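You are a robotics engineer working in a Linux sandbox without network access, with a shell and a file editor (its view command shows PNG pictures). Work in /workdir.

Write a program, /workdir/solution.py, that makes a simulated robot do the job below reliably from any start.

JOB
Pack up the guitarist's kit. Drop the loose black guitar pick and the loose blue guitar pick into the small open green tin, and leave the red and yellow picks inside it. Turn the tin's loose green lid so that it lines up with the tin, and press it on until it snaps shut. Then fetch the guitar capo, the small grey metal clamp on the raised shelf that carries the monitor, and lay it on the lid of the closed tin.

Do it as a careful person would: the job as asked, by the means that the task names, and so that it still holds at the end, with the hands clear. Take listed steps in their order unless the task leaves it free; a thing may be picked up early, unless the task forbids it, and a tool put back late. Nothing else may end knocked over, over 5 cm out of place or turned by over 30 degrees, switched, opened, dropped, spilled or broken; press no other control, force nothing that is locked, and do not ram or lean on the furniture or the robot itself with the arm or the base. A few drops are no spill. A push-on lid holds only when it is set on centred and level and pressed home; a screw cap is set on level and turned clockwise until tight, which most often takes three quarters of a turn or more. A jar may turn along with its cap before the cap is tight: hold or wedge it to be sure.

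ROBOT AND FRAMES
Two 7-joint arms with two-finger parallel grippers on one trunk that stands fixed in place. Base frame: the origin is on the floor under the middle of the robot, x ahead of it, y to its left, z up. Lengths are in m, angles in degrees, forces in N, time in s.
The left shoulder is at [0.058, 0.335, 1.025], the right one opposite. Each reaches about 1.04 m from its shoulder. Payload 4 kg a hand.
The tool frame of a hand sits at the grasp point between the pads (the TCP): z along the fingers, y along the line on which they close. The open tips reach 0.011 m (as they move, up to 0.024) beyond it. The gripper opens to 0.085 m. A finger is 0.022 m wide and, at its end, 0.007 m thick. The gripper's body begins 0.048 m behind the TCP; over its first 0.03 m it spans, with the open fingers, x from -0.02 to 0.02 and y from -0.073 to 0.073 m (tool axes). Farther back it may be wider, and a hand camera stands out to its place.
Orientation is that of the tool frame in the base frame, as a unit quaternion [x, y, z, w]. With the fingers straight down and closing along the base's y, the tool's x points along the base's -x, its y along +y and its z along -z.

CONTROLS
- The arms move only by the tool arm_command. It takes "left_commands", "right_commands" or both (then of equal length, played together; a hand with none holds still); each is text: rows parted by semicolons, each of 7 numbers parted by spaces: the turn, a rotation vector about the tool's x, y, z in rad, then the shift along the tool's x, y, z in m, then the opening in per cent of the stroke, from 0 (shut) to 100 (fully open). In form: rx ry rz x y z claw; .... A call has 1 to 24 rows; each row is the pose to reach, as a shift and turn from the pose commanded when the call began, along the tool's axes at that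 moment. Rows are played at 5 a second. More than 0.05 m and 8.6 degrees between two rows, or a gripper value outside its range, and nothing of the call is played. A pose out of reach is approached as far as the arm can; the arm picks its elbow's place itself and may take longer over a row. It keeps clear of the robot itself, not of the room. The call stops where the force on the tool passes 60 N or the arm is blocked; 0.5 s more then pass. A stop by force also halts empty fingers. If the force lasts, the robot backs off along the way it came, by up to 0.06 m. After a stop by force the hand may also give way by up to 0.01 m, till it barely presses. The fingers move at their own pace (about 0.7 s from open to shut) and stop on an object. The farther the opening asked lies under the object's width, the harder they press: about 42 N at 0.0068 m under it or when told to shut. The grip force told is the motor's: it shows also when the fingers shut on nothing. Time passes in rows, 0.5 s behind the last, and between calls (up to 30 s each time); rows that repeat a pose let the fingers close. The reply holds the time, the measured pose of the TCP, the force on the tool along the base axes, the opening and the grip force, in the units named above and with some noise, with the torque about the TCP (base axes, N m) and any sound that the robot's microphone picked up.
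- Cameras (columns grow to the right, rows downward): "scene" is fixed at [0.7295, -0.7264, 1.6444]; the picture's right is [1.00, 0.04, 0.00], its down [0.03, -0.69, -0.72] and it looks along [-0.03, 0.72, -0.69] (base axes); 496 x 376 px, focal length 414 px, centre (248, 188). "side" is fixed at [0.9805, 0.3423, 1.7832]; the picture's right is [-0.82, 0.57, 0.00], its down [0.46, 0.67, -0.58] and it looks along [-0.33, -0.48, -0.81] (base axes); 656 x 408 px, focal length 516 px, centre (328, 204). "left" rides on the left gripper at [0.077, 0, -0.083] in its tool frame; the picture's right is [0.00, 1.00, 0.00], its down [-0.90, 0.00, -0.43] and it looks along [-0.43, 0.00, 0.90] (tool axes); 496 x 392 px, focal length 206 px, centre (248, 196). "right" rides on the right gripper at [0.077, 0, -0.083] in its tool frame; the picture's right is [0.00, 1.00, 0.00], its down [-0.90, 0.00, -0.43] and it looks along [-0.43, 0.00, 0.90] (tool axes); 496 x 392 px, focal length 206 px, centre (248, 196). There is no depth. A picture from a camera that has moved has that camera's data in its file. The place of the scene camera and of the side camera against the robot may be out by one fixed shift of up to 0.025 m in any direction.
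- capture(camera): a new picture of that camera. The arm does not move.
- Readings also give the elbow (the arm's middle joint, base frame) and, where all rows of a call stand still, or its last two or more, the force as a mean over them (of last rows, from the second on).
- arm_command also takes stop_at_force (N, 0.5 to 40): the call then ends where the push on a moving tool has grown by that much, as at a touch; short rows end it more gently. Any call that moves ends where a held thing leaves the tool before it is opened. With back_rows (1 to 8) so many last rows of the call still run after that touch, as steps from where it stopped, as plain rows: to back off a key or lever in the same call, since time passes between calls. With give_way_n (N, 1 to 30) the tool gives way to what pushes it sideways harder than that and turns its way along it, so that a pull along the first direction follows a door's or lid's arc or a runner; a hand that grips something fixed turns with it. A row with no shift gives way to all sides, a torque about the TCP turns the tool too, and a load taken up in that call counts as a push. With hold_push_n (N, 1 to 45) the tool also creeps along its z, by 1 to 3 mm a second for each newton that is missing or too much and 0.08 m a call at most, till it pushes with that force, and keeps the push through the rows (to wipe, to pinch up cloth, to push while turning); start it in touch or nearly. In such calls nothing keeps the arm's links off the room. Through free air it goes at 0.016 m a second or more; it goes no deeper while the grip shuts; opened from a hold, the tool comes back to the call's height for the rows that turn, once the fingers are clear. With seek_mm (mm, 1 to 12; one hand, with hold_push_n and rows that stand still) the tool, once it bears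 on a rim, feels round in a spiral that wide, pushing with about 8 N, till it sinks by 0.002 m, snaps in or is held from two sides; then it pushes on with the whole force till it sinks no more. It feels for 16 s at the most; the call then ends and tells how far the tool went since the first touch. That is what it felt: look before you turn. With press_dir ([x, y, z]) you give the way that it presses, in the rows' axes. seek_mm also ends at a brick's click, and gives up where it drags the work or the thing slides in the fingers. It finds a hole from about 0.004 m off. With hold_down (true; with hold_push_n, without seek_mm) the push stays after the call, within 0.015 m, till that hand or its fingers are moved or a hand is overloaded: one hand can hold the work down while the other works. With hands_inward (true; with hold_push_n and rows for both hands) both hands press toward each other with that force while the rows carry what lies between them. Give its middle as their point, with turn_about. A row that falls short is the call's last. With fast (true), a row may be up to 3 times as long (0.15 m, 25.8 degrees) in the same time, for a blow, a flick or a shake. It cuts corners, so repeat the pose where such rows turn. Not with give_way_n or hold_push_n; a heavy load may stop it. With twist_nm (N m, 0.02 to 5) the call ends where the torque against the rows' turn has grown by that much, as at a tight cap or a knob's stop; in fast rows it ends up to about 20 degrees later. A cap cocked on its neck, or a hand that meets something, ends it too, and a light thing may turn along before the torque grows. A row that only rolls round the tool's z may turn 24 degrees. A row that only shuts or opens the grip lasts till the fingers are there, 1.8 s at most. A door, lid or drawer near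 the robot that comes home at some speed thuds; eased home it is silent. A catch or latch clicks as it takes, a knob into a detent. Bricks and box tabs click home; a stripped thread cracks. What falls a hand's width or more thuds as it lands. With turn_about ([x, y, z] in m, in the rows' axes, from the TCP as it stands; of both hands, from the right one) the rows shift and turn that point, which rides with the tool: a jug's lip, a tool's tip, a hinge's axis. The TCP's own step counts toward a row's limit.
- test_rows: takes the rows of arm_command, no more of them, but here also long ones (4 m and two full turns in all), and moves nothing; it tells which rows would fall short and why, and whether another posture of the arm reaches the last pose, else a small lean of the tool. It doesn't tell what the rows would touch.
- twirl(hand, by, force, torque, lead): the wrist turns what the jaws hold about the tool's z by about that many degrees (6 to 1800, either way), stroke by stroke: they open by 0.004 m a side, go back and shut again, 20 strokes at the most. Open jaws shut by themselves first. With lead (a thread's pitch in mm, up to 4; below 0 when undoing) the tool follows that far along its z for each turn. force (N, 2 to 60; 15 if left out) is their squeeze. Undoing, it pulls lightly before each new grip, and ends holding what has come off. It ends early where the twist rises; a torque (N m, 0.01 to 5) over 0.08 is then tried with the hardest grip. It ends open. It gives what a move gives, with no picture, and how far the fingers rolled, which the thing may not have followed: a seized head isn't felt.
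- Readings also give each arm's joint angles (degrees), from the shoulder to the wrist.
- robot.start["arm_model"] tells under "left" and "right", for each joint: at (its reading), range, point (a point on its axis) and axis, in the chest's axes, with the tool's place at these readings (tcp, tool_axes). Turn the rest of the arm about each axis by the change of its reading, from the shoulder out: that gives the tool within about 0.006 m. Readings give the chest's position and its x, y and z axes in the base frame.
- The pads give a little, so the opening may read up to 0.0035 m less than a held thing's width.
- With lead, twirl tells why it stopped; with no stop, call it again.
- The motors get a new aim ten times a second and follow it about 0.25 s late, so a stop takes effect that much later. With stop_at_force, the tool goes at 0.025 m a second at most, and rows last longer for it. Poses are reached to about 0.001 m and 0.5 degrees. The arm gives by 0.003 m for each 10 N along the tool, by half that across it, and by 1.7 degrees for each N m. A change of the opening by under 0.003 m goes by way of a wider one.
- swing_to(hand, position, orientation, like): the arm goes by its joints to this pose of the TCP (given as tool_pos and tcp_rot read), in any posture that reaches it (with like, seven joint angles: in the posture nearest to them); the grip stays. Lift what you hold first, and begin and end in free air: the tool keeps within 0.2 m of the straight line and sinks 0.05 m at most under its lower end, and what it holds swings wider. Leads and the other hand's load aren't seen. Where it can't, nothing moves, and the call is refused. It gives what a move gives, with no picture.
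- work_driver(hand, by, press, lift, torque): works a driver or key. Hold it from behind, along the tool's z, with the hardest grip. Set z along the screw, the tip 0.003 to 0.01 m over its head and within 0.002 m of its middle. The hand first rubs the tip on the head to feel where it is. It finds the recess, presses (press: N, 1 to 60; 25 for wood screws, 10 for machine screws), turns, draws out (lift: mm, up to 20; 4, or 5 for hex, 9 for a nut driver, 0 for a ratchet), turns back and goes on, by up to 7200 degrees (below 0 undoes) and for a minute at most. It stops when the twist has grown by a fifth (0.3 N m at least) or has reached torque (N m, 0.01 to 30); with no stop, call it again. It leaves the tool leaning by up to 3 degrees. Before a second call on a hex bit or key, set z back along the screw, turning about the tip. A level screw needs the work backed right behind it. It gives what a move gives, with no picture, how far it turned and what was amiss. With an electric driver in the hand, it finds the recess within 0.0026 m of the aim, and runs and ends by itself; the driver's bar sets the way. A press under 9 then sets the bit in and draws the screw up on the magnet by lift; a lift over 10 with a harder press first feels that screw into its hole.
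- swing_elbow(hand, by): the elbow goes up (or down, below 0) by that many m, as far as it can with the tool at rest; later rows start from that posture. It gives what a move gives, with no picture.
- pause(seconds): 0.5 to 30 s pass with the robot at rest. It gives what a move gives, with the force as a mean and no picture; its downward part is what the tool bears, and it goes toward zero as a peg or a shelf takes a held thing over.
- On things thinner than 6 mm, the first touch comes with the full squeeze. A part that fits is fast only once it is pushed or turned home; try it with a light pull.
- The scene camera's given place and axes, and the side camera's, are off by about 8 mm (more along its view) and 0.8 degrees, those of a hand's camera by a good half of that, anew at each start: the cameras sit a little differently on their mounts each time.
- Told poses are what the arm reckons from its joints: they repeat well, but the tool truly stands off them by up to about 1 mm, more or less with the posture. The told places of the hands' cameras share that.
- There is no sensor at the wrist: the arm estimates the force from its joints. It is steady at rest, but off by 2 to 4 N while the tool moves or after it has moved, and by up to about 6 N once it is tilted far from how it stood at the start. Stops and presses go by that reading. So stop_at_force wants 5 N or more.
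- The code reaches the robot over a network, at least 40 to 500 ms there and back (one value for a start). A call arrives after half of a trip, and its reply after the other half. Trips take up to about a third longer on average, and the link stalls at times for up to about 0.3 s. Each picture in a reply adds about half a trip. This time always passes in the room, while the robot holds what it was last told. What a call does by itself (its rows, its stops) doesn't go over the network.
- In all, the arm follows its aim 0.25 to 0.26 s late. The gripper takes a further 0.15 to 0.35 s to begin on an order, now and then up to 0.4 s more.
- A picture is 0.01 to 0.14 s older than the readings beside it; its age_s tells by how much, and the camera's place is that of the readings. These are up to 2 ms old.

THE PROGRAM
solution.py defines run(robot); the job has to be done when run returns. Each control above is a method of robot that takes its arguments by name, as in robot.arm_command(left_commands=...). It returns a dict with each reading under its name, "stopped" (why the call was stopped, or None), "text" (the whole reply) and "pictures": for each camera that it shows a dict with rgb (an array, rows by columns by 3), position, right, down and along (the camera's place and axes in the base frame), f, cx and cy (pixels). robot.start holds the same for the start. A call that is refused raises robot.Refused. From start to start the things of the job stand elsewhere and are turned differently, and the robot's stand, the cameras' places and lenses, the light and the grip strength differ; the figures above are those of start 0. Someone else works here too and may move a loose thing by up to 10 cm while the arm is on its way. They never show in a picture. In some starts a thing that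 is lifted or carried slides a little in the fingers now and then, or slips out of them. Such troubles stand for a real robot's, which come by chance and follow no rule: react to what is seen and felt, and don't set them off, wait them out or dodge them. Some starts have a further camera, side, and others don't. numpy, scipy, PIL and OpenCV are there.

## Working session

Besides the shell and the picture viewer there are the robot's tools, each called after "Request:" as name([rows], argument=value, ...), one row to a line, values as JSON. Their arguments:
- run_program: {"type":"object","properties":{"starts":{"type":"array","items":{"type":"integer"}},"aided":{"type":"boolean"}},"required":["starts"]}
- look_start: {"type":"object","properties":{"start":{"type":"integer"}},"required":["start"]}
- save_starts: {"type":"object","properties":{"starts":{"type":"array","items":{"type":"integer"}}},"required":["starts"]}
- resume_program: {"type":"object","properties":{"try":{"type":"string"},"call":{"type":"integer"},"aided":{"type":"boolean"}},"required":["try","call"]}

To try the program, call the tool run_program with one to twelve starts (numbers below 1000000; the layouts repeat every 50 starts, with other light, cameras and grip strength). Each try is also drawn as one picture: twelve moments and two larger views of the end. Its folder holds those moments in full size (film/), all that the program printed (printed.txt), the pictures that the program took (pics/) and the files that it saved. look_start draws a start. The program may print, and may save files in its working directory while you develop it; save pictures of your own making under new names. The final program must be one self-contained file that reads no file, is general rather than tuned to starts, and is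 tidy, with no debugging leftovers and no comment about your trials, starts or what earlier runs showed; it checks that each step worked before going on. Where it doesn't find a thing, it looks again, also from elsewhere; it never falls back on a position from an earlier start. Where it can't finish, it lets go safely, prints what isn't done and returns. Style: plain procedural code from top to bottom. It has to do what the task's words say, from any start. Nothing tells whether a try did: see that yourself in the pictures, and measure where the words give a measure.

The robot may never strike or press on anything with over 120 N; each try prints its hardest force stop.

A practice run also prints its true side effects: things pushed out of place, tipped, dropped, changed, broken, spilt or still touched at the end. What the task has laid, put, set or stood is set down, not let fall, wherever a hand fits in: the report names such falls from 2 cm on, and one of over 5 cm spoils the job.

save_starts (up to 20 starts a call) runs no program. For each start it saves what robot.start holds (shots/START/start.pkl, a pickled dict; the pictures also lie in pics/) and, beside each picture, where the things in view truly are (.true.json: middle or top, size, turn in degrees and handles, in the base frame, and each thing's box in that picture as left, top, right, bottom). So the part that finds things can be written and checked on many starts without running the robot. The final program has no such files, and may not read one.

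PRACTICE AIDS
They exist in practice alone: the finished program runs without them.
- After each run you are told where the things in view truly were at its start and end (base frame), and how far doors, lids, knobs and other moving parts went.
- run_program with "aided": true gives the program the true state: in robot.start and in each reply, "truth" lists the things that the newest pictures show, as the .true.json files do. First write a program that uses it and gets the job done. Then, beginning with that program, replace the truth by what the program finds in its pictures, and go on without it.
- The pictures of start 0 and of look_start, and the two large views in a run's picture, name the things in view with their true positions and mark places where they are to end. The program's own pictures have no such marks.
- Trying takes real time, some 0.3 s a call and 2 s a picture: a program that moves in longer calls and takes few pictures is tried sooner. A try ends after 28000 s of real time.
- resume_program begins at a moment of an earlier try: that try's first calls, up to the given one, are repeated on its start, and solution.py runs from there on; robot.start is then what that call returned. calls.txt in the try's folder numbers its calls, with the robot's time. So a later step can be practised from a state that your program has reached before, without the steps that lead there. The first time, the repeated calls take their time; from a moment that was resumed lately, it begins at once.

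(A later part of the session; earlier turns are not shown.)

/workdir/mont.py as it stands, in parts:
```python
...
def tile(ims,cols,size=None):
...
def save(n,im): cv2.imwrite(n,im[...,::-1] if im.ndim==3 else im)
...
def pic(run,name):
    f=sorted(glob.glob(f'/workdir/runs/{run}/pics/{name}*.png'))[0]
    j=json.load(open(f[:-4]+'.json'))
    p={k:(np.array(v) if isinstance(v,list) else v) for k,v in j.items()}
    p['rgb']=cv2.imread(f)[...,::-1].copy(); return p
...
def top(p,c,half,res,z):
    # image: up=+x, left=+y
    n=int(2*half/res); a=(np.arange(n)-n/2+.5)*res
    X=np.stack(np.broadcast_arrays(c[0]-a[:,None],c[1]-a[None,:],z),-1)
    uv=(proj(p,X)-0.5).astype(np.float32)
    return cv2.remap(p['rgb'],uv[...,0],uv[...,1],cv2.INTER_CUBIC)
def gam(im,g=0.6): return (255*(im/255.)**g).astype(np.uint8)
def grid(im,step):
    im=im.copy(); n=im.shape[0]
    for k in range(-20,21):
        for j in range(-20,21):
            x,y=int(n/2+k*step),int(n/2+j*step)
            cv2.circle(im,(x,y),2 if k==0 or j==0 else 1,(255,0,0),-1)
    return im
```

View /workdir/v/a.png

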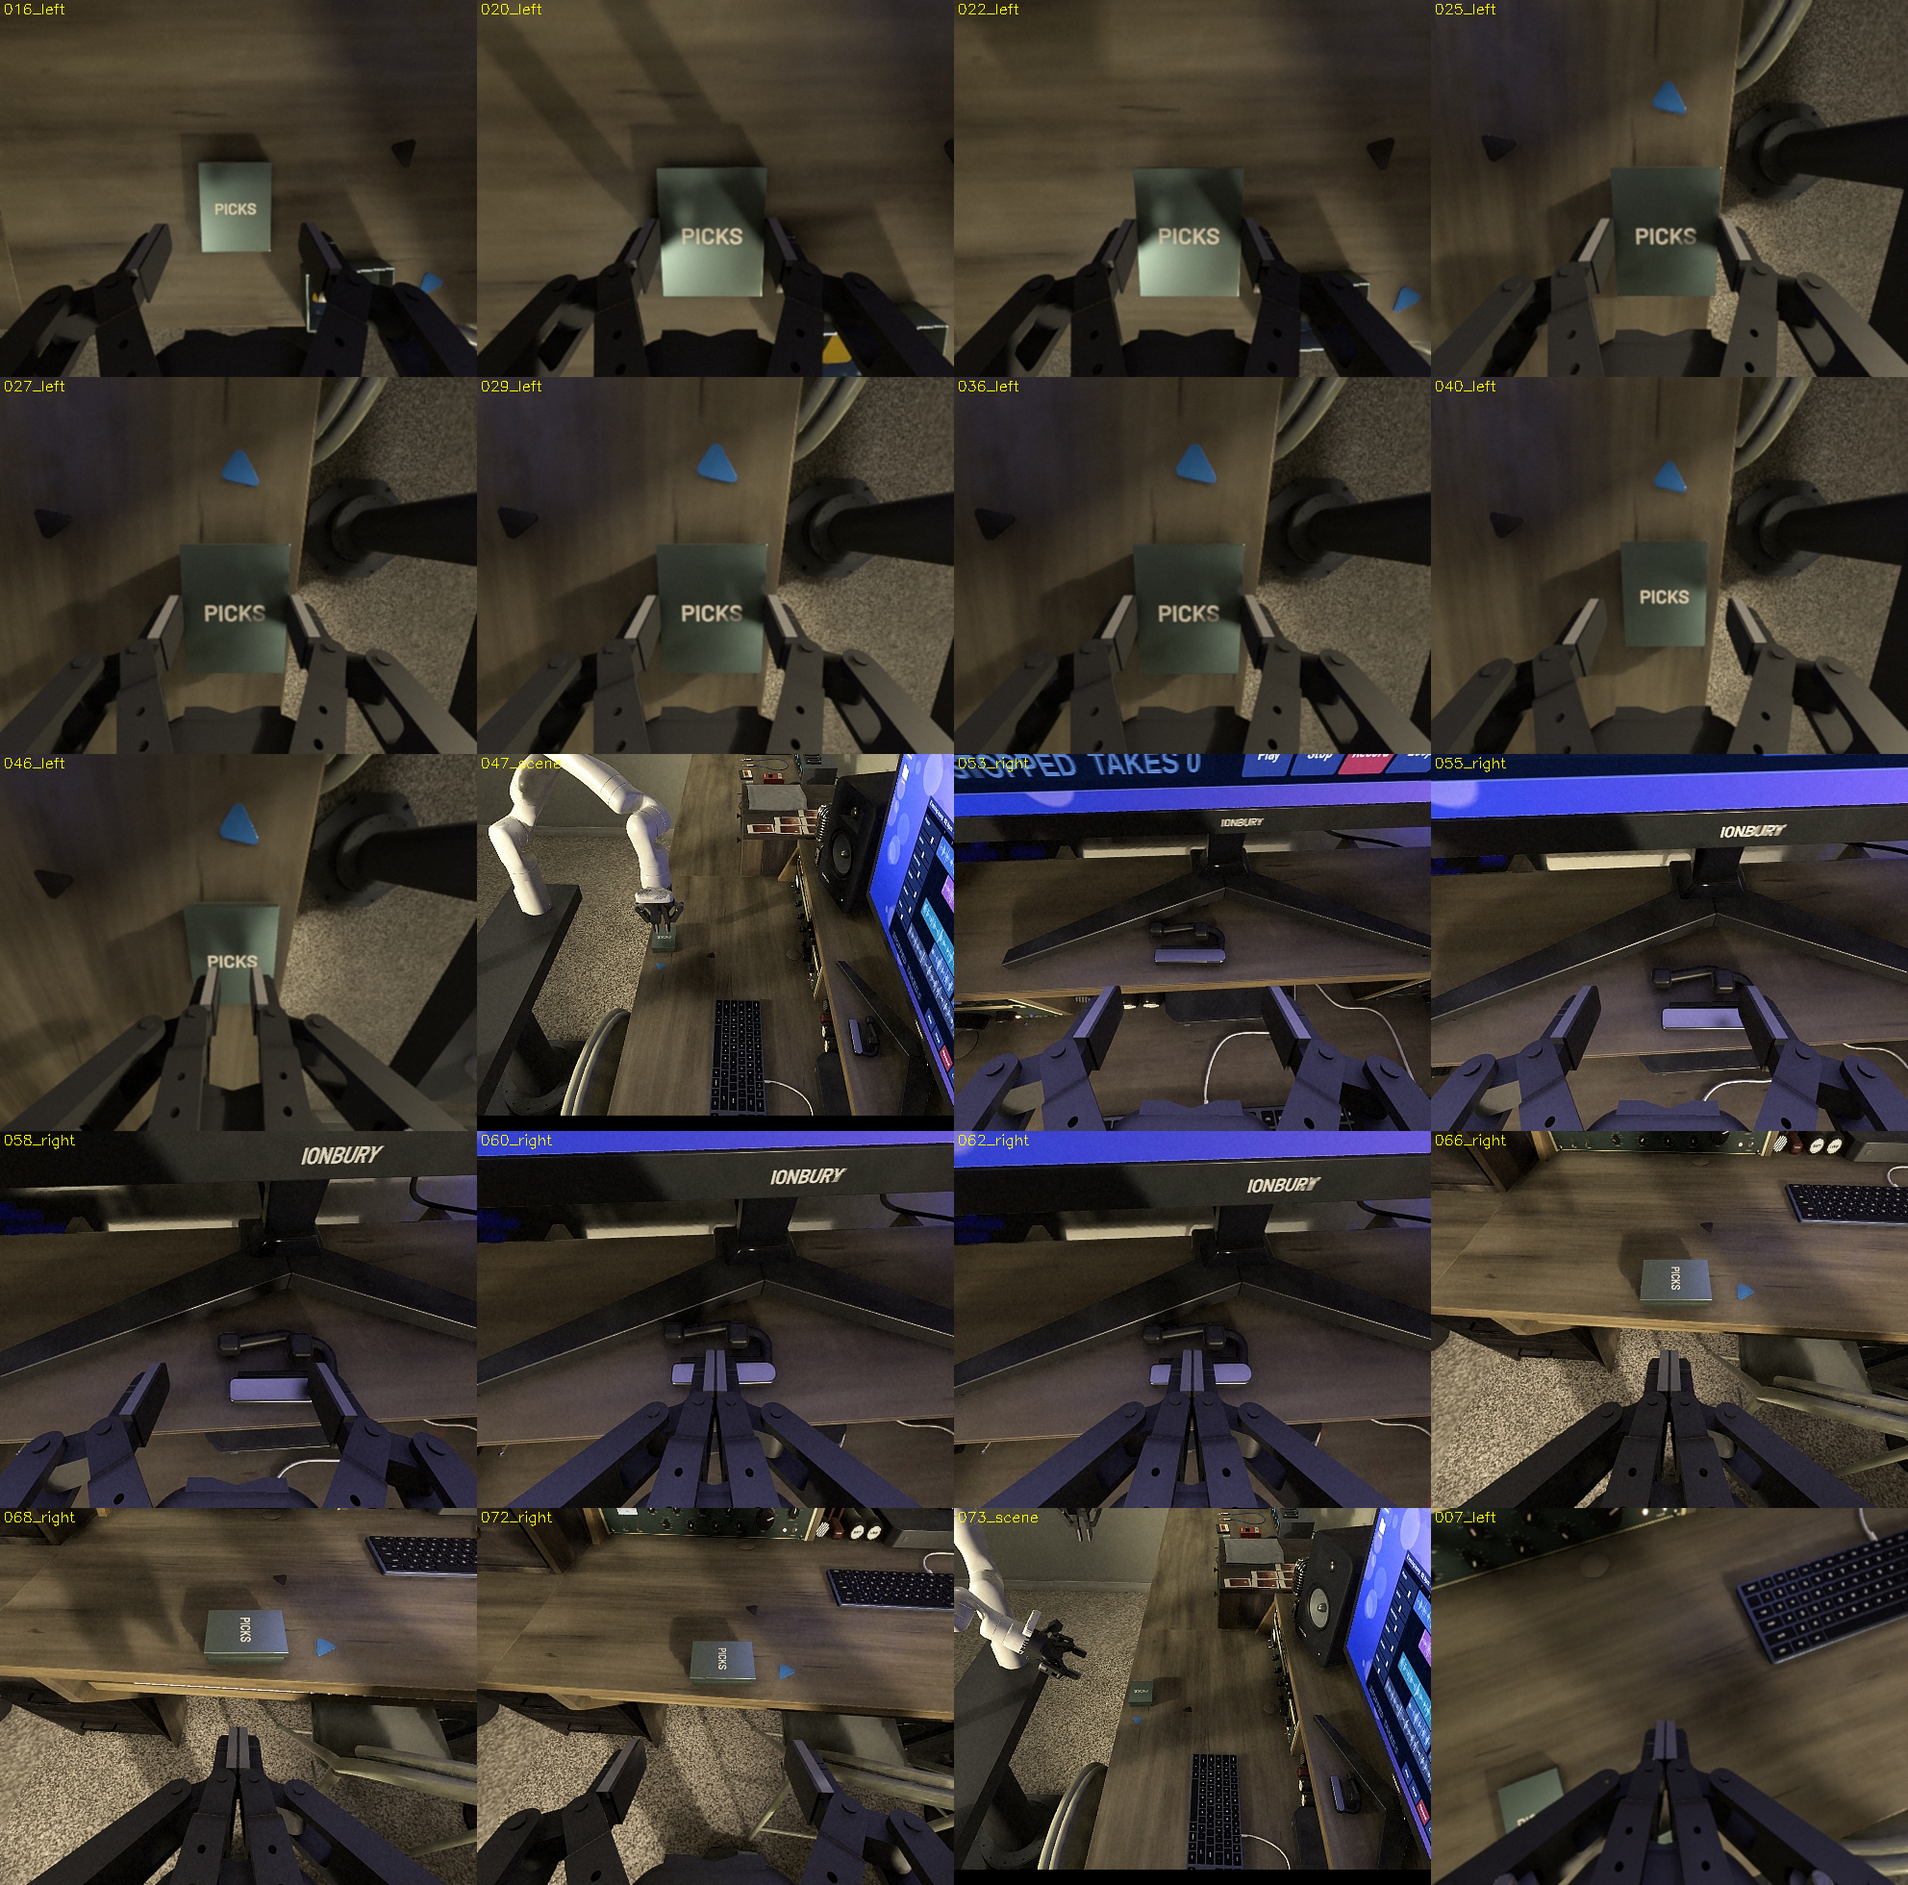

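```bash
cd /workdir; ls; cat lib1.py; cat mont.py; cat show.py; cat log.sh res.sh
```

```text
e1.py
e2.py
e3.py
e4.py
e5.py
e6.py
e7.py
lib0.py
lib1.py
log.sh
mont.py
pics
res.sh
runs
shots
show.py
solution.py
start0
tab.py
tab2.py
v
import numpy as np, pickle, time
from scipy.spatial.transform import Rotation as Rot
np.set_printoptions(precision=4,suppress=True,linewidth=200)
DESK=0.82
SH={'left':np.array([0.058,0.335,1.025]),'right':np.array([0.058,-0.335,1.025])}
def frame(az,tilt):
    az,tilt=np.radians([az,tilt])
    z=np.array([np.cos(az)*np.sin(tilt),np.sin(az)*np.sin(tilt),-np.cos(tilt)])
    y=np.array([np.sin(az),-np.cos(az),0])
    return np.column_stack([np.cross(y,z),y,z])
def ev(az): return np.array([np.cos(np.radians(az)),np.sin(np.radians(az)),0])
def wrap(a): return (a+180)%360-180
G={}; QUIET=set()
def init(robot):
    G['robot']=robot; G['r']=robot.start; G['truth']=robot.start.get('truth')
    for h in('left','right'):
        G[h]=pose(h); G[h+'gap']=robot.start[h+'_finger_gap']; G[h+'at']=angles(h)
def pose(h): return np.array(G['r'][h+'_tool_pos']),Rot.from_quat(G['r'][h+'_tcp_rot']).as_matrix()
def bearing(h,p): d=p-SH[h]; return np.degrees(np.arctan2(d[1],d[0]))
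def angles(h):
    p,R=pose(h); az=np.degrees(np.arctan2(R[0,1],-R[1,1])); b=bearing(h,p)
    return b+wrap(az-b),np.degrees(np.arctan2(R[:,2]@ev(az),-R[2,2]))
def reach(h,p,az,tilt): return np.linalg.norm(p-0.31*frame(az,tilt)[:,2]-SH[h])
def note(tag,h,r):
    G['r']=r; G['truth']=r.get('truth')
    extra=[l for l in r['text'].split('\n') if not l.startswith(('left','right','chest','time','stopped'))]
    if tag.split()[0] not in QUIET or extra: print(tag,f"t={r['time']}",'stop:',r['stopped'] and r['stopped'][:90],'pos',r[h+'_tool_pos'],'F',r[h+'_force'],'gap',r[h+'_finger_gap'],r[h+'_finger_force'],'q',r[h+'_joint angles'],extra)
def go(h,p=None,az=None,tilt=None,gap=None,step=0.045,hold=0,tag='go',**k):
    p0=G[h][0]; a0,t0=G[h+'at']
    p=p0 if p is None else np.array(p,float); az=a0 if az is None else az; tilt=t0 if tilt is None else tilt
    b=bearing(h,p); az=b+wrap(az-b)
    gap=G[h+'gap'] if gap is None else gap; G[h+'gap']=gap
    n=int(max(1,np.ceil(np.linalg.norm(p-p0)/step),np.ceil(np.hypot(az-a0,tilt-t0)/7.5)))
    way=[(p0+(p-p0)*s,a0+(az-a0)*s,t0+(tilt-t0)*s) for s in np.minimum(np.arange(1,n+1+hold)/n,1)]
    for i in range(0,len(way),22):
        q0,R0=G[h]; part=way[i:i+22]
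        rows=';'.join(' '.join(f'{v:.5f}' for v in [*Rot.from_matrix(R0.T@frame(a,t)).as_rotvec(),*(R0.T@(q-q0)),min(100,gap/0.000851)]) for q,a,t in part)
        r=G['robot'].arm_command(**{h+'_commands':rows},**k); note(f'{tag} {p} {az:.0f} {tilt:.0f}',h,r)
        q,a,t=part[-1]; G[h]=(q,frame(a,t)); G[h+'at']=(a,t)
        if r['stopped'] or 'hold_push_n' in k:
            G[h]=pose(h); G[h+'at']=angles(h); break
        if np.linalg.norm(pose(h)[0]-q)>0.005: print('OFF TRACK',q,pose(h)[0],r[h+'_joint angles'])
    return r
def up(h,dz,**k): return go(h,G[h][0]+[0,0,dz],**k)
def cap(c):
    r=G['robot'].capture(camera=c); G['truth']=r.get('truth'); return r['pictures'][c]
def things(name): return [t for t in G['truth'] if t['name']==name]
def tell(*names):
    for n in names:
        for t in things(n): print('   TRUE',n,t['centre'],t['yaw'],t['tilt'],t['foot_top_z'])
def near(c): 
    ts=things('guitar pick'); t=min(ts,key=lambda t:np.linalg.norm(np.array(t['centre'][:2])-c[:2])); return {k:t[k] for k in('centre','yaw','tilt')}
def tip(g): return 0.0243-(0.0572-np.sqrt(0.0572**2-(g/2-0.005)**2))
def corner(az,tilt,g):
    R=frame(az,tilt)
    return R[:,2]*tip(g)-R[:,0]*0.011*np.sign(tilt)
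import pickle,sys,numpy as np,cv2
def load(s): return pickle.load(open(f'/workdir/shots/{s}/start.pkl','rb'))
def tile(ims,cols,size=None):
    if size is None: size=(max(i.shape[1] for i in ims),max(i.shape[0] for i in ims))
    out=[]
    for im in ims:
        c=np.zeros((size[1],size[0],3),np.uint8); 
        if im.ndim==2: im=np.dstack([im]*3)
        c[:im.shape[0],:im.shape[1]]=im[:size[1],:size[0]]; out.append(c)
    while len(out)%cols: out.append(np.zeros_like(out[0]))
    return np.vstack([np.hstack(out[i:i+cols]) for i in range(0,len(out),cols)])
def save(n,im): cv2.imwrite(n,im[...,::-1] if im.ndim==3 else im)
import json,glob
def pic(run,name):
    f=sorted(glob.glob(f'/workdir/runs/{run}/pics/{name}*.png'))[0]
    j=json.load(open(f[:-4]+'.json'))
    p={k:(np.array(v) if isinstance(v,list) else v) for k,v in j.items()}
    p['rgb']=cv2.imread(f)[...,::-1].copy(); return p
def proj(p,X):
    d=np.asarray(X)-p['position']; z=d@p['along']
    return np.stack([p['cx']+p['f']*(d@p['right'])/z,p['cy']+p['f']*(d@p['down'])/z],-1)
def top(p,c,half,res,z):
    # image: up=+x, left=+y
    n=int(2*half/res); a=(np.arange(n)-n/2+.5)*res
    X=np.stack(np.broadcast_arrays(c[0]-a[:,None],c[1]-a[None,:],z),-1)
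    uv=(proj(p,X)-0.5).astype(np.float32)
    return cv2.remap(p['rgb'],uv[...,0],uv[...,1],cv2.INTER_CUBIC)
def gam(im,g=0.6): return (255*(im/255.)**g).astype(np.uint8)
def grid(im,step):
    im=im.copy(); n=im.shape[0]
    for k in range(-20,21):
        for j in range(-20,21):
            x,y=int(n/2+k*step),int(n/2+j*step)
            cv2.circle(im,(x,y),2 if k==0 or j==0 else 1,(255,0,0),-1)
    return im
import sys,glob,cv2,numpy as np
from mont import *
# show.py run out cols scale names...
run,out,cols,sc=sys.argv[1],sys.argv[2],int(sys.argv[3]),float(sys.argv[4])
fs=[]
for n in sys.argv[5:]: fs+=sorted(glob.glob(f'runs/{run}/pics/{n}*.png'))
ims=[]
for f in fs:
    im=cv2.resize(cv2.imread(f)[...,::-1],None,fx=sc,fy=sc,interpolation=cv2.INTER_CUBIC).copy()
    cv2.putText(im,f.split('/')[-1][:-4],(3,14),0,0.5,(255,255,0),1); ims.append(im)
save(f'v/{out}.png',tile(ims,cols))
sed -e 's/stopped in row [0-9]* ([a-z]* hand): the force on the tool changed[^"]*tool got/TOUCH/g; s/ q \[[^]]*\]//' runs/$1/printed.txt | cut -c1-${2:-220}
for r in "$@"; do echo $r; sh log.sh $r 400 | sed "s/'centre': //g; s/'yaw': //g; s/'tilt': //g" | sort; done
```

```bash
cd /workdir; cat e7.py; ls runs/011_start0/pics | head -100; sh log.sh 011_start0 200 | tail -60
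```

```text
def run(robot):
    init(robot)
    h='left'
    go('right',[0.35,-0.45,1.15])
    c=np.array([0.654,0.042,DESK])
    go(h,c+[0,0,0.12],-20,35,0.0); cap(h)
    p=c-corner(-20,35,0)
    go(h,p+[0,0,0.008]); go(h,p+[0,0,-0.006],step=0.003,stop_at_force=5,tag='touch')
    up(h,-0.001); print(near(c))
    go(h,G[h][0]+[0.06,0,0],step=0.01,tag='drag'); print(near(c))
    go(h,G[h][0]+[-0.04,-0.04,0],step=0.015,tag='drag'); print(near(c))
    up(h,0.08); print(near(c))
    # lid
    c=np.array([0.63,0.2,DESK]); tl=15
    p=c-corner(0,tl,0.066)+[0,0,0.001]-ev(0)*0.008
    go(h,p+[0,0,0.06],0,tl,0.08); cap(h)
    go(h,p); go(h,gap=0.062,hold=2); tell('tin lid'); cap(h)
    up(h,0.04); tell('tin lid'); cap(h)
    t=np.array([0.542,0.092,DESK]); 
    rel=Rot.from_euler('z',-86,degrees=True).apply(p-c)
    go(h,t+rel+[0,0,0.04],-86); tell('tin lid'); cap(h)
    go(h,t+rel+[0,0,0.024]); tell('tin lid'); cap(h)
    go(h,t+rel+[0,0,0.008],step=0.002,stop_at_force=6,tag='touch'); tell('tin lid','pick tin'); cap(h)
    for i in range(5):
        up(h,-0.002,hold=2); tell('tin lid')
    cap(h)
    go(h,gap=0.076,hold=2); up(h,0.04); tell('tin lid','pick tin'); cap(h)
    go(h,t+[0,0,0.06],-86,0,0.02)
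    go(h,t+[0,0,0.035],step=0.002,stop_at_force=6,tag='touch'); tell('tin lid')
    go(h,hold=10,hold_push_n=30); tell('tin lid','pick tin')
    up(h,0.05); cap(h); cap('scene'); tell('tin lid','pick tin')
    go(h,[0.35,0.45,1.15])
    h='right'
    go(h,[0.7,-0.3,1.1],0,55,0.085)
    b=np.array([0.968,-0.308,0.975])
    p=b-corner(-3,55,0.072)+[0,0,0.002]
    go(h,p+[-0.06,0,0.06],-3,55); cap(h)
    go(h,p+[0,0,0.03]); cap(h)
    go(h,p,step=0.005,stop_at_force=6); cap(h)
    go(h,gap=0.0,hold=2); cap(h); tell('guitar capo')
    up(h,0.02,step=0.005); cap(h); tell('guitar capo')
    go(h,[0.85,-0.3,1.02]); tell('guitar capo')
    d=np.array(things('guitar capo')[0]['centre'])-G[h][0]; print('rel',d)
    rel=Rot.from_euler('z',7,degrees=True).apply(d)
    q=np.array([0.542,0.092,0.842+0.012])-rel
    go(h,q+[0,0,0.03],4); cap(h); tell('guitar capo')
    go(h,q+[0,0,-0.01],step=0.003,stop_at_force=5); cap(h); tell('guitar capo')
    go(h,gap=0.085,hold=2); go(h,G[h][0]+[-0.01,0,0.06]); cap(h); cap('scene'); tell('guitar capo','tin lid','pick tin')
000_left.json
000_left.png
000_right.json
000_right.png
000_scene.json
000_scene.png
000_side.json
000_side.png
007_left.json
007_left.png
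016_left.json
016_left.png
020_left.json
020_left.png
022_left.json
022_left.png
025_left.json
025_left.png
027_left.json
027_left.png
029_left.json
029_left.png
036_left.json
036_left.png
040_left.json
040_left.png
046_left.json
046_left.png
047_scene.json
047_scene.png
053_right.json
053_right.png
055_right.json
055_right.png
058_right.json
058_right.png
060_right.json
060_right.png
062_right.json
062_right.png
066_right.json
066_right.png
068_right.json
068_right.png
072_right.json
072_right.png
073_scene.json
073_scene.png
   TRUE tin lid [0.63, 0.2, 0.824] -90.0 0 [0.82, 0.828]
go [0.6282 0.2    0.8802] 0 15 t=30.3 stop: None pos [0.6277, 0.2005, 0.8803] F [0.3, 0.3, 0.7] gap 0.0659 20.3 []
   TRUE tin lid [0.63, 0.201, 0.864] -90.0 0 [0.86, 0.868]
go [0.5419 0.0938 0.8802] -86 15 t=33.5 stop: None pos [0.5413, 0.0933, 0.88] F [0.6, -0.4, 1.8] gap 0.0659 20.7 []
   TRUE tin lid [0.541, 0.091, 0.863] -176.0 1 [0.859, 0.868]
go [0.5419 0.0938 0.8642] -86 15 t=34.5 stop: None pos [0.5419, 0.0938, 0.865] F [-1.1, 1.2, 1.0] gap 0.0659 20.1 []
   TRUE tin lid [0.542, 0.092, 0.848] -176.0 0 [0.844, 0.853]
touch [0.5419 0.0938 0.8482] -86 15 t=36.9 stop: stopped in row 8 (left hand): the force on the tool changed by as much as was asked; the c pos [0.5416, 0.094, 0.8562] F [-0.8, 0.5, 1.9] gap 0.0659 20
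   TRUE tin lid [0.542, 0.092, 0.84] -176.0 0 [0.835, 0.844]
   TRUE pick tin [0.542, 0.092, 0.83] 4.0 0 [0.82, 0.84]
go [0.5416 0.094  0.8542] -86 15 t=38.2 stop: None pos [0.542, 0.0937, 0.856] F [-1.4, 0.3, 4.2] gap 0.0659 20.8 []
   TRUE tin lid [0.542, 0.092, 0.839] -176.0 0 [0.835, 0.843]
go [0.5416 0.094  0.8522] -86 15 t=39.5 stop: None pos [0.5423, 0.0935, 0.8558] F [-1.1, 0.8, 7.1] gap 0.0659 20.2 []
   TRUE tin lid [0.542, 0.091, 0.839] -176.0 0 [0.835, 0.843]
go [0.5416 0.094  0.8502] -86 15 t=40.7 stop: None pos [0.5425, 0.0933, 0.8557] F [-1.6, 1.9, 9.8] gap 0.0659 20.8 []
OFF TRACK [0.5416 0.094  0.8502] [0.5425 0.0933 0.8557] [6.3, 39.8, -18.8, 91.6, -2.7, 43.5, 67.5]
   TRUE tin lid [0.543, 0.091, 0.839] -176.0 0 [0.835, 0.843]
go [0.5416 0.094  0.8482] -86 15 t=41.9 stop: None pos [0.5429, 0.093, 0.8556] F [-1.6, 2.3, 11.4] gap 0.0659 20.5 []
OFF TRACK [0.5416 0.094  0.8482] [0.5429 0.093  0.8556] [6.3, 39.8, -18.9, 91.6, -2.7, 43.4, 67.6]
   TRUE tin lid [0.543, 0.091, 0.839] -176.0 0 [0.835, 0.843]
go [0.5416 0.094  0.8462] -86 15 t=43.1 stop: None pos [0.5429, 0.093, 0.8543] F [-2.8, 2.0, 13.9] gap 0.0659 21.0 ['heard: snap']
OFF TRACK [0.5416 0.094  0.8462] [0.5429 0.093  0.8543] [6.5, 40.0, -18.7, 91.3, -2.6, 43.6, 67.5]
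   TRUE tin lid [0.543, 0.091, 0.838] -176.0 0 [0.834, 0.842]
go [0.5416 0.094  0.8462] -86 15 t=45.3 stop: None pos [0.5429, 0.0931, 0.8545] F [-0.2, 1.2, -0.2] gap 0.0765 0.0 []
OFF TRACK [0.5416 0.094  0.8462] [0.5429 0.0931 0.8545] [6.4, 40.0, -18.8, 91.4, -2.6, 43.6, 67.4]
go [0.5416 0.094  0.8862] -86 15 t=46.1 stop: None pos [0.5414, 0.0929, 0.8862] F [0.3, 0.9, -0.6] gap 0.0765 0.0 []
   TRUE tin lid [0.543, 0.091, 0.838] -176.0 0 [0.834, 0.842]
   TRUE pick tin [0.543, 0.091, 0.83] 4.0 0 [0.82, 0.84]
go [0.542 0.092 0.88 ] -86 0 t=48.0 stop: None pos [0.542, 0.0911, 0.8794] F [-1.0, 0.7, -0.4] gap 0.0195 0.1 []
touch [0.542 0.092 0.855] -86 0 t=50.7 stop: stopped in row 10 (left hand): the force on the tool changed by as much as was asked; the  pos [0.5418, 0.0916, 0.866] F [0.9, 1.7, 1.3] gap 0.0195 0.2 []
   TRUE tin lid [0.543, 0.091, 0.838] -176.0 0 [0.834, 0.842]
go [0.5418 0.0916 0.866 ] -86 -0 t=53.5 stop: None pos [0.5435, 0.0904, 0.865] F [-4.9, 4.3, 29.5] gap 0.0208 3.5 []
   TRUE tin lid [0.545, 0.09, 0.838] -176.0 0 [0.834, 0.842]
   TRUE pick tin [0.545, 0.09, 0.83] 4.0 0 [0.82, 0.84]
go [0.5435 0.0904 0.915 ] -86 0 t=54.7 stop: stopped in row 2 (left hand): the held thing left the tool; the commanded pose is now the  pos [0.542, 0.0909, 0.8871] F [0.6, 1.8, 2.2] gap 0.0195 0.0 []
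   TRUE tin lid [0.544, 0.09, 0.838] -176.0 0 [0.834, 0.842]
   TRUE pick tin [0.544, 0.09, 0.83] 4.0 0 [0.82, 0.84]
go [0.35 0.45 1.15] -86 0 t=58.6 stop: None pos [0.3507, 0.4513, 1.1493] F [-0.1, 1.3, 0.2] gap 0.0195 0.2 []
go [ 0.7 -0.3  1.1] 0 55 t=63.6 stop: None pos [0.6463, -0.3233, 1.1083] F [1.8, -0.8, 3.8] gap 0.0851 0.1 []
go [ 0.7 -0.3  1.1] 0 55 t=65.0 stop: None pos [0.6997, -0.3001, 1.1012] F [0.1, 1.3, 2.3] gap 0.0851 0.0 []
go [ 0.9019 -0.3077  1.0547] -3 55 t=66.6 stop: None pos [0.9023, -0.3081, 1.056] F [3.0, 2.0, 2.3] gap 0.0851 0.0 []
go [ 0.9619 -0.3077  1.0247] -3 55 t=67.8 stop: None pos [0.9623, -0.3077, 1.0263] F [2.9, 0.3, 3.6] gap 0.0851 0.1 []
go [ 0.9619 -0.3077  0.9947] -3 55 t=70.3 stop: stopped in row 7 (right hand): the force on the tool changed by as much as was asked; the  pos [0.9621, -0.3075, 1.0039] F [2.6, 1.2, 4.0] gap 0.0851 0.
go [ 0.9621 -0.3075  1.0039] -3 55 t=71.7 stop: None pos [0.9625, -0.3087, 1.0114] F [1.0, 0.8, 10.1] gap 0.0 22.0 []
OFF TRACK [ 0.9621 -0.3075  1.0039] [ 0.9625 -0.3087  1.0114] [-6.7, 57.9, -28.1, 48.9, 57.4, 27.4, -40.6]
   TRUE guitar capo [0.996, -0.314, 0.987] -92.0 0 [0.976, 0.999]
go [ 0.9621 -0.3075  1.0239] -3 55 t=73.5 stop: stopped in row 5 (right hand): the held thing left the tool; the commanded pose is now the pos [0.9619, -0.3078, 1.0155] F [2.2, 0.9, 2.6] gap 0.0 33.6 
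   TRUE guitar capo [0.996, -0.314, 0.987] -92.0 2 [0.975, 1.0]
go [ 0.85 -0.3   1.02] -3 55 t=75.0 stop: None pos [0.8495, -0.2999, 1.0215] F [2.8, 1.4, 1.8] gap 0.0 33.1 []
   TRUE guitar capo [0.996, -0.314, 0.987] -92.0 2 [0.975, 1.0]
rel [ 0.146 -0.014 -0.033]
go [0.3954 0.0881 0.917 ] 4 55 t=83.2 stop: None pos [0.396, 0.0877, 0.9191] F [2.3, -0.5, 2.0] gap 0.0 33.5 []
   TRUE guitar capo [0.996, -0.314, 0.987] -92.0 2 [0.975, 1.0]
go [0.3954 0.0881 0.877 ] 4 55 t=87.5 stop: None pos [0.3949, 0.0876, 0.8792] F [2.5, -0.7, 1.8] gap 0.0 34.0 []
   TRUE guitar capo [0.996, -0.314, 0.987] -92.0 2 [0.975, 1.0]
go [0.3954 0.0881 0.877 ] 4 55 t=89.7 stop: None pos [0.3947, 0.0877, 0.8793] F [2.4, -0.7, 1.9] gap 0.0851 0.2 []
go [0.3854 0.0881 0.937 ] 4 55 t=90.7 stop: None pos [0.3849, 0.0881, 0.9387] F [2.4, 0.1, 0.7] gap 0.0851 0.1 []
   TRUE guitar capo [0.996, -0.314, 0.987] -92.0 2 [0.975, 1.0]
   TRUE tin lid [0.544, 0.09, 0.838] -176.0 0 [0.834, 0.842]
   TRUE pick tin [0.544, 0.09, 0.83] 4.0 0 [0.82, 0.84]
```

```bash
cd /workdir; python3 - <<'E'
from mont import *
ims=[]
for n in ['053','055','058','060']:
    p=pic('011_start0',n)
    ims.append(grid(gam(top(p,(0.988,-0.308),0.07,0.00028,0.991)),0.01/0.00028))
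save('v/a.png',tile(ims,2))
E
python3 show.py 011_start0 b 2 1.4 053 055 058 060; cat shots/0/pics/*right.true.json | head -50
```

```text
{"time_s": 0.0, "things": [{"name": "guitar pick", "centre": [0.654, 0.042, 0.821], "size": [0.022, 0.026, 0.001], "yaw": -76.0, "tilt": 0, "foot_top_z": [0.82, 0.821]}, {"name": "pick tin", "centre": [0.542, 0.092, 0.83], "size": [0.062, 0.082, 0.02], "yaw": 4.0, "tilt": 0, "foot_top_z": [0.82, 0.84], "box": [334, 212, 374, 239]}, {"name": "guitar pick", "centre": [0.542, 0.0, 0.821], "size": [0.022, 0.026, 0.001], "yaw": -122.0, "tilt": 0, "foot_top_z": [0.82, 0.821], "box": [309, 220, 318, 229]}, {"name": "guitar capo", "centre": [0.988, -0.308, 0.987], "size": [0.087, 0.055, 0.023], "yaw": -93.0, "tilt": 2, "foot_top_z": [0.975, 1.0]}, {"name": "tin lid", "centre": [0.63, 0.2, 0.824], "size": [0.066, 0.086, 0.008], "yaw": -90.0, "tilt": 0, "foot_top_z": [0.82, 0.827], "box": [368, 238, 403, 265]}, {"name": "guitar pick", "centre": [0.542, 0.111, 0.825], "size": [0.022, 0.026, 0.001], "yaw": 94.0, "tilt": 0, "foot_top_z": [0.824, 0.825], "box": [356, 220, 365, 229]}, {"name": "guitar pick", "centre": [0.545, 0.075, 0.825], "size": [0.022, 0.026, 0.001], "yaw": 94.0, "tilt": 0, "foot_top_z": [0.824, 0.825], "box": [341, 221, 350, 230]}]}
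```

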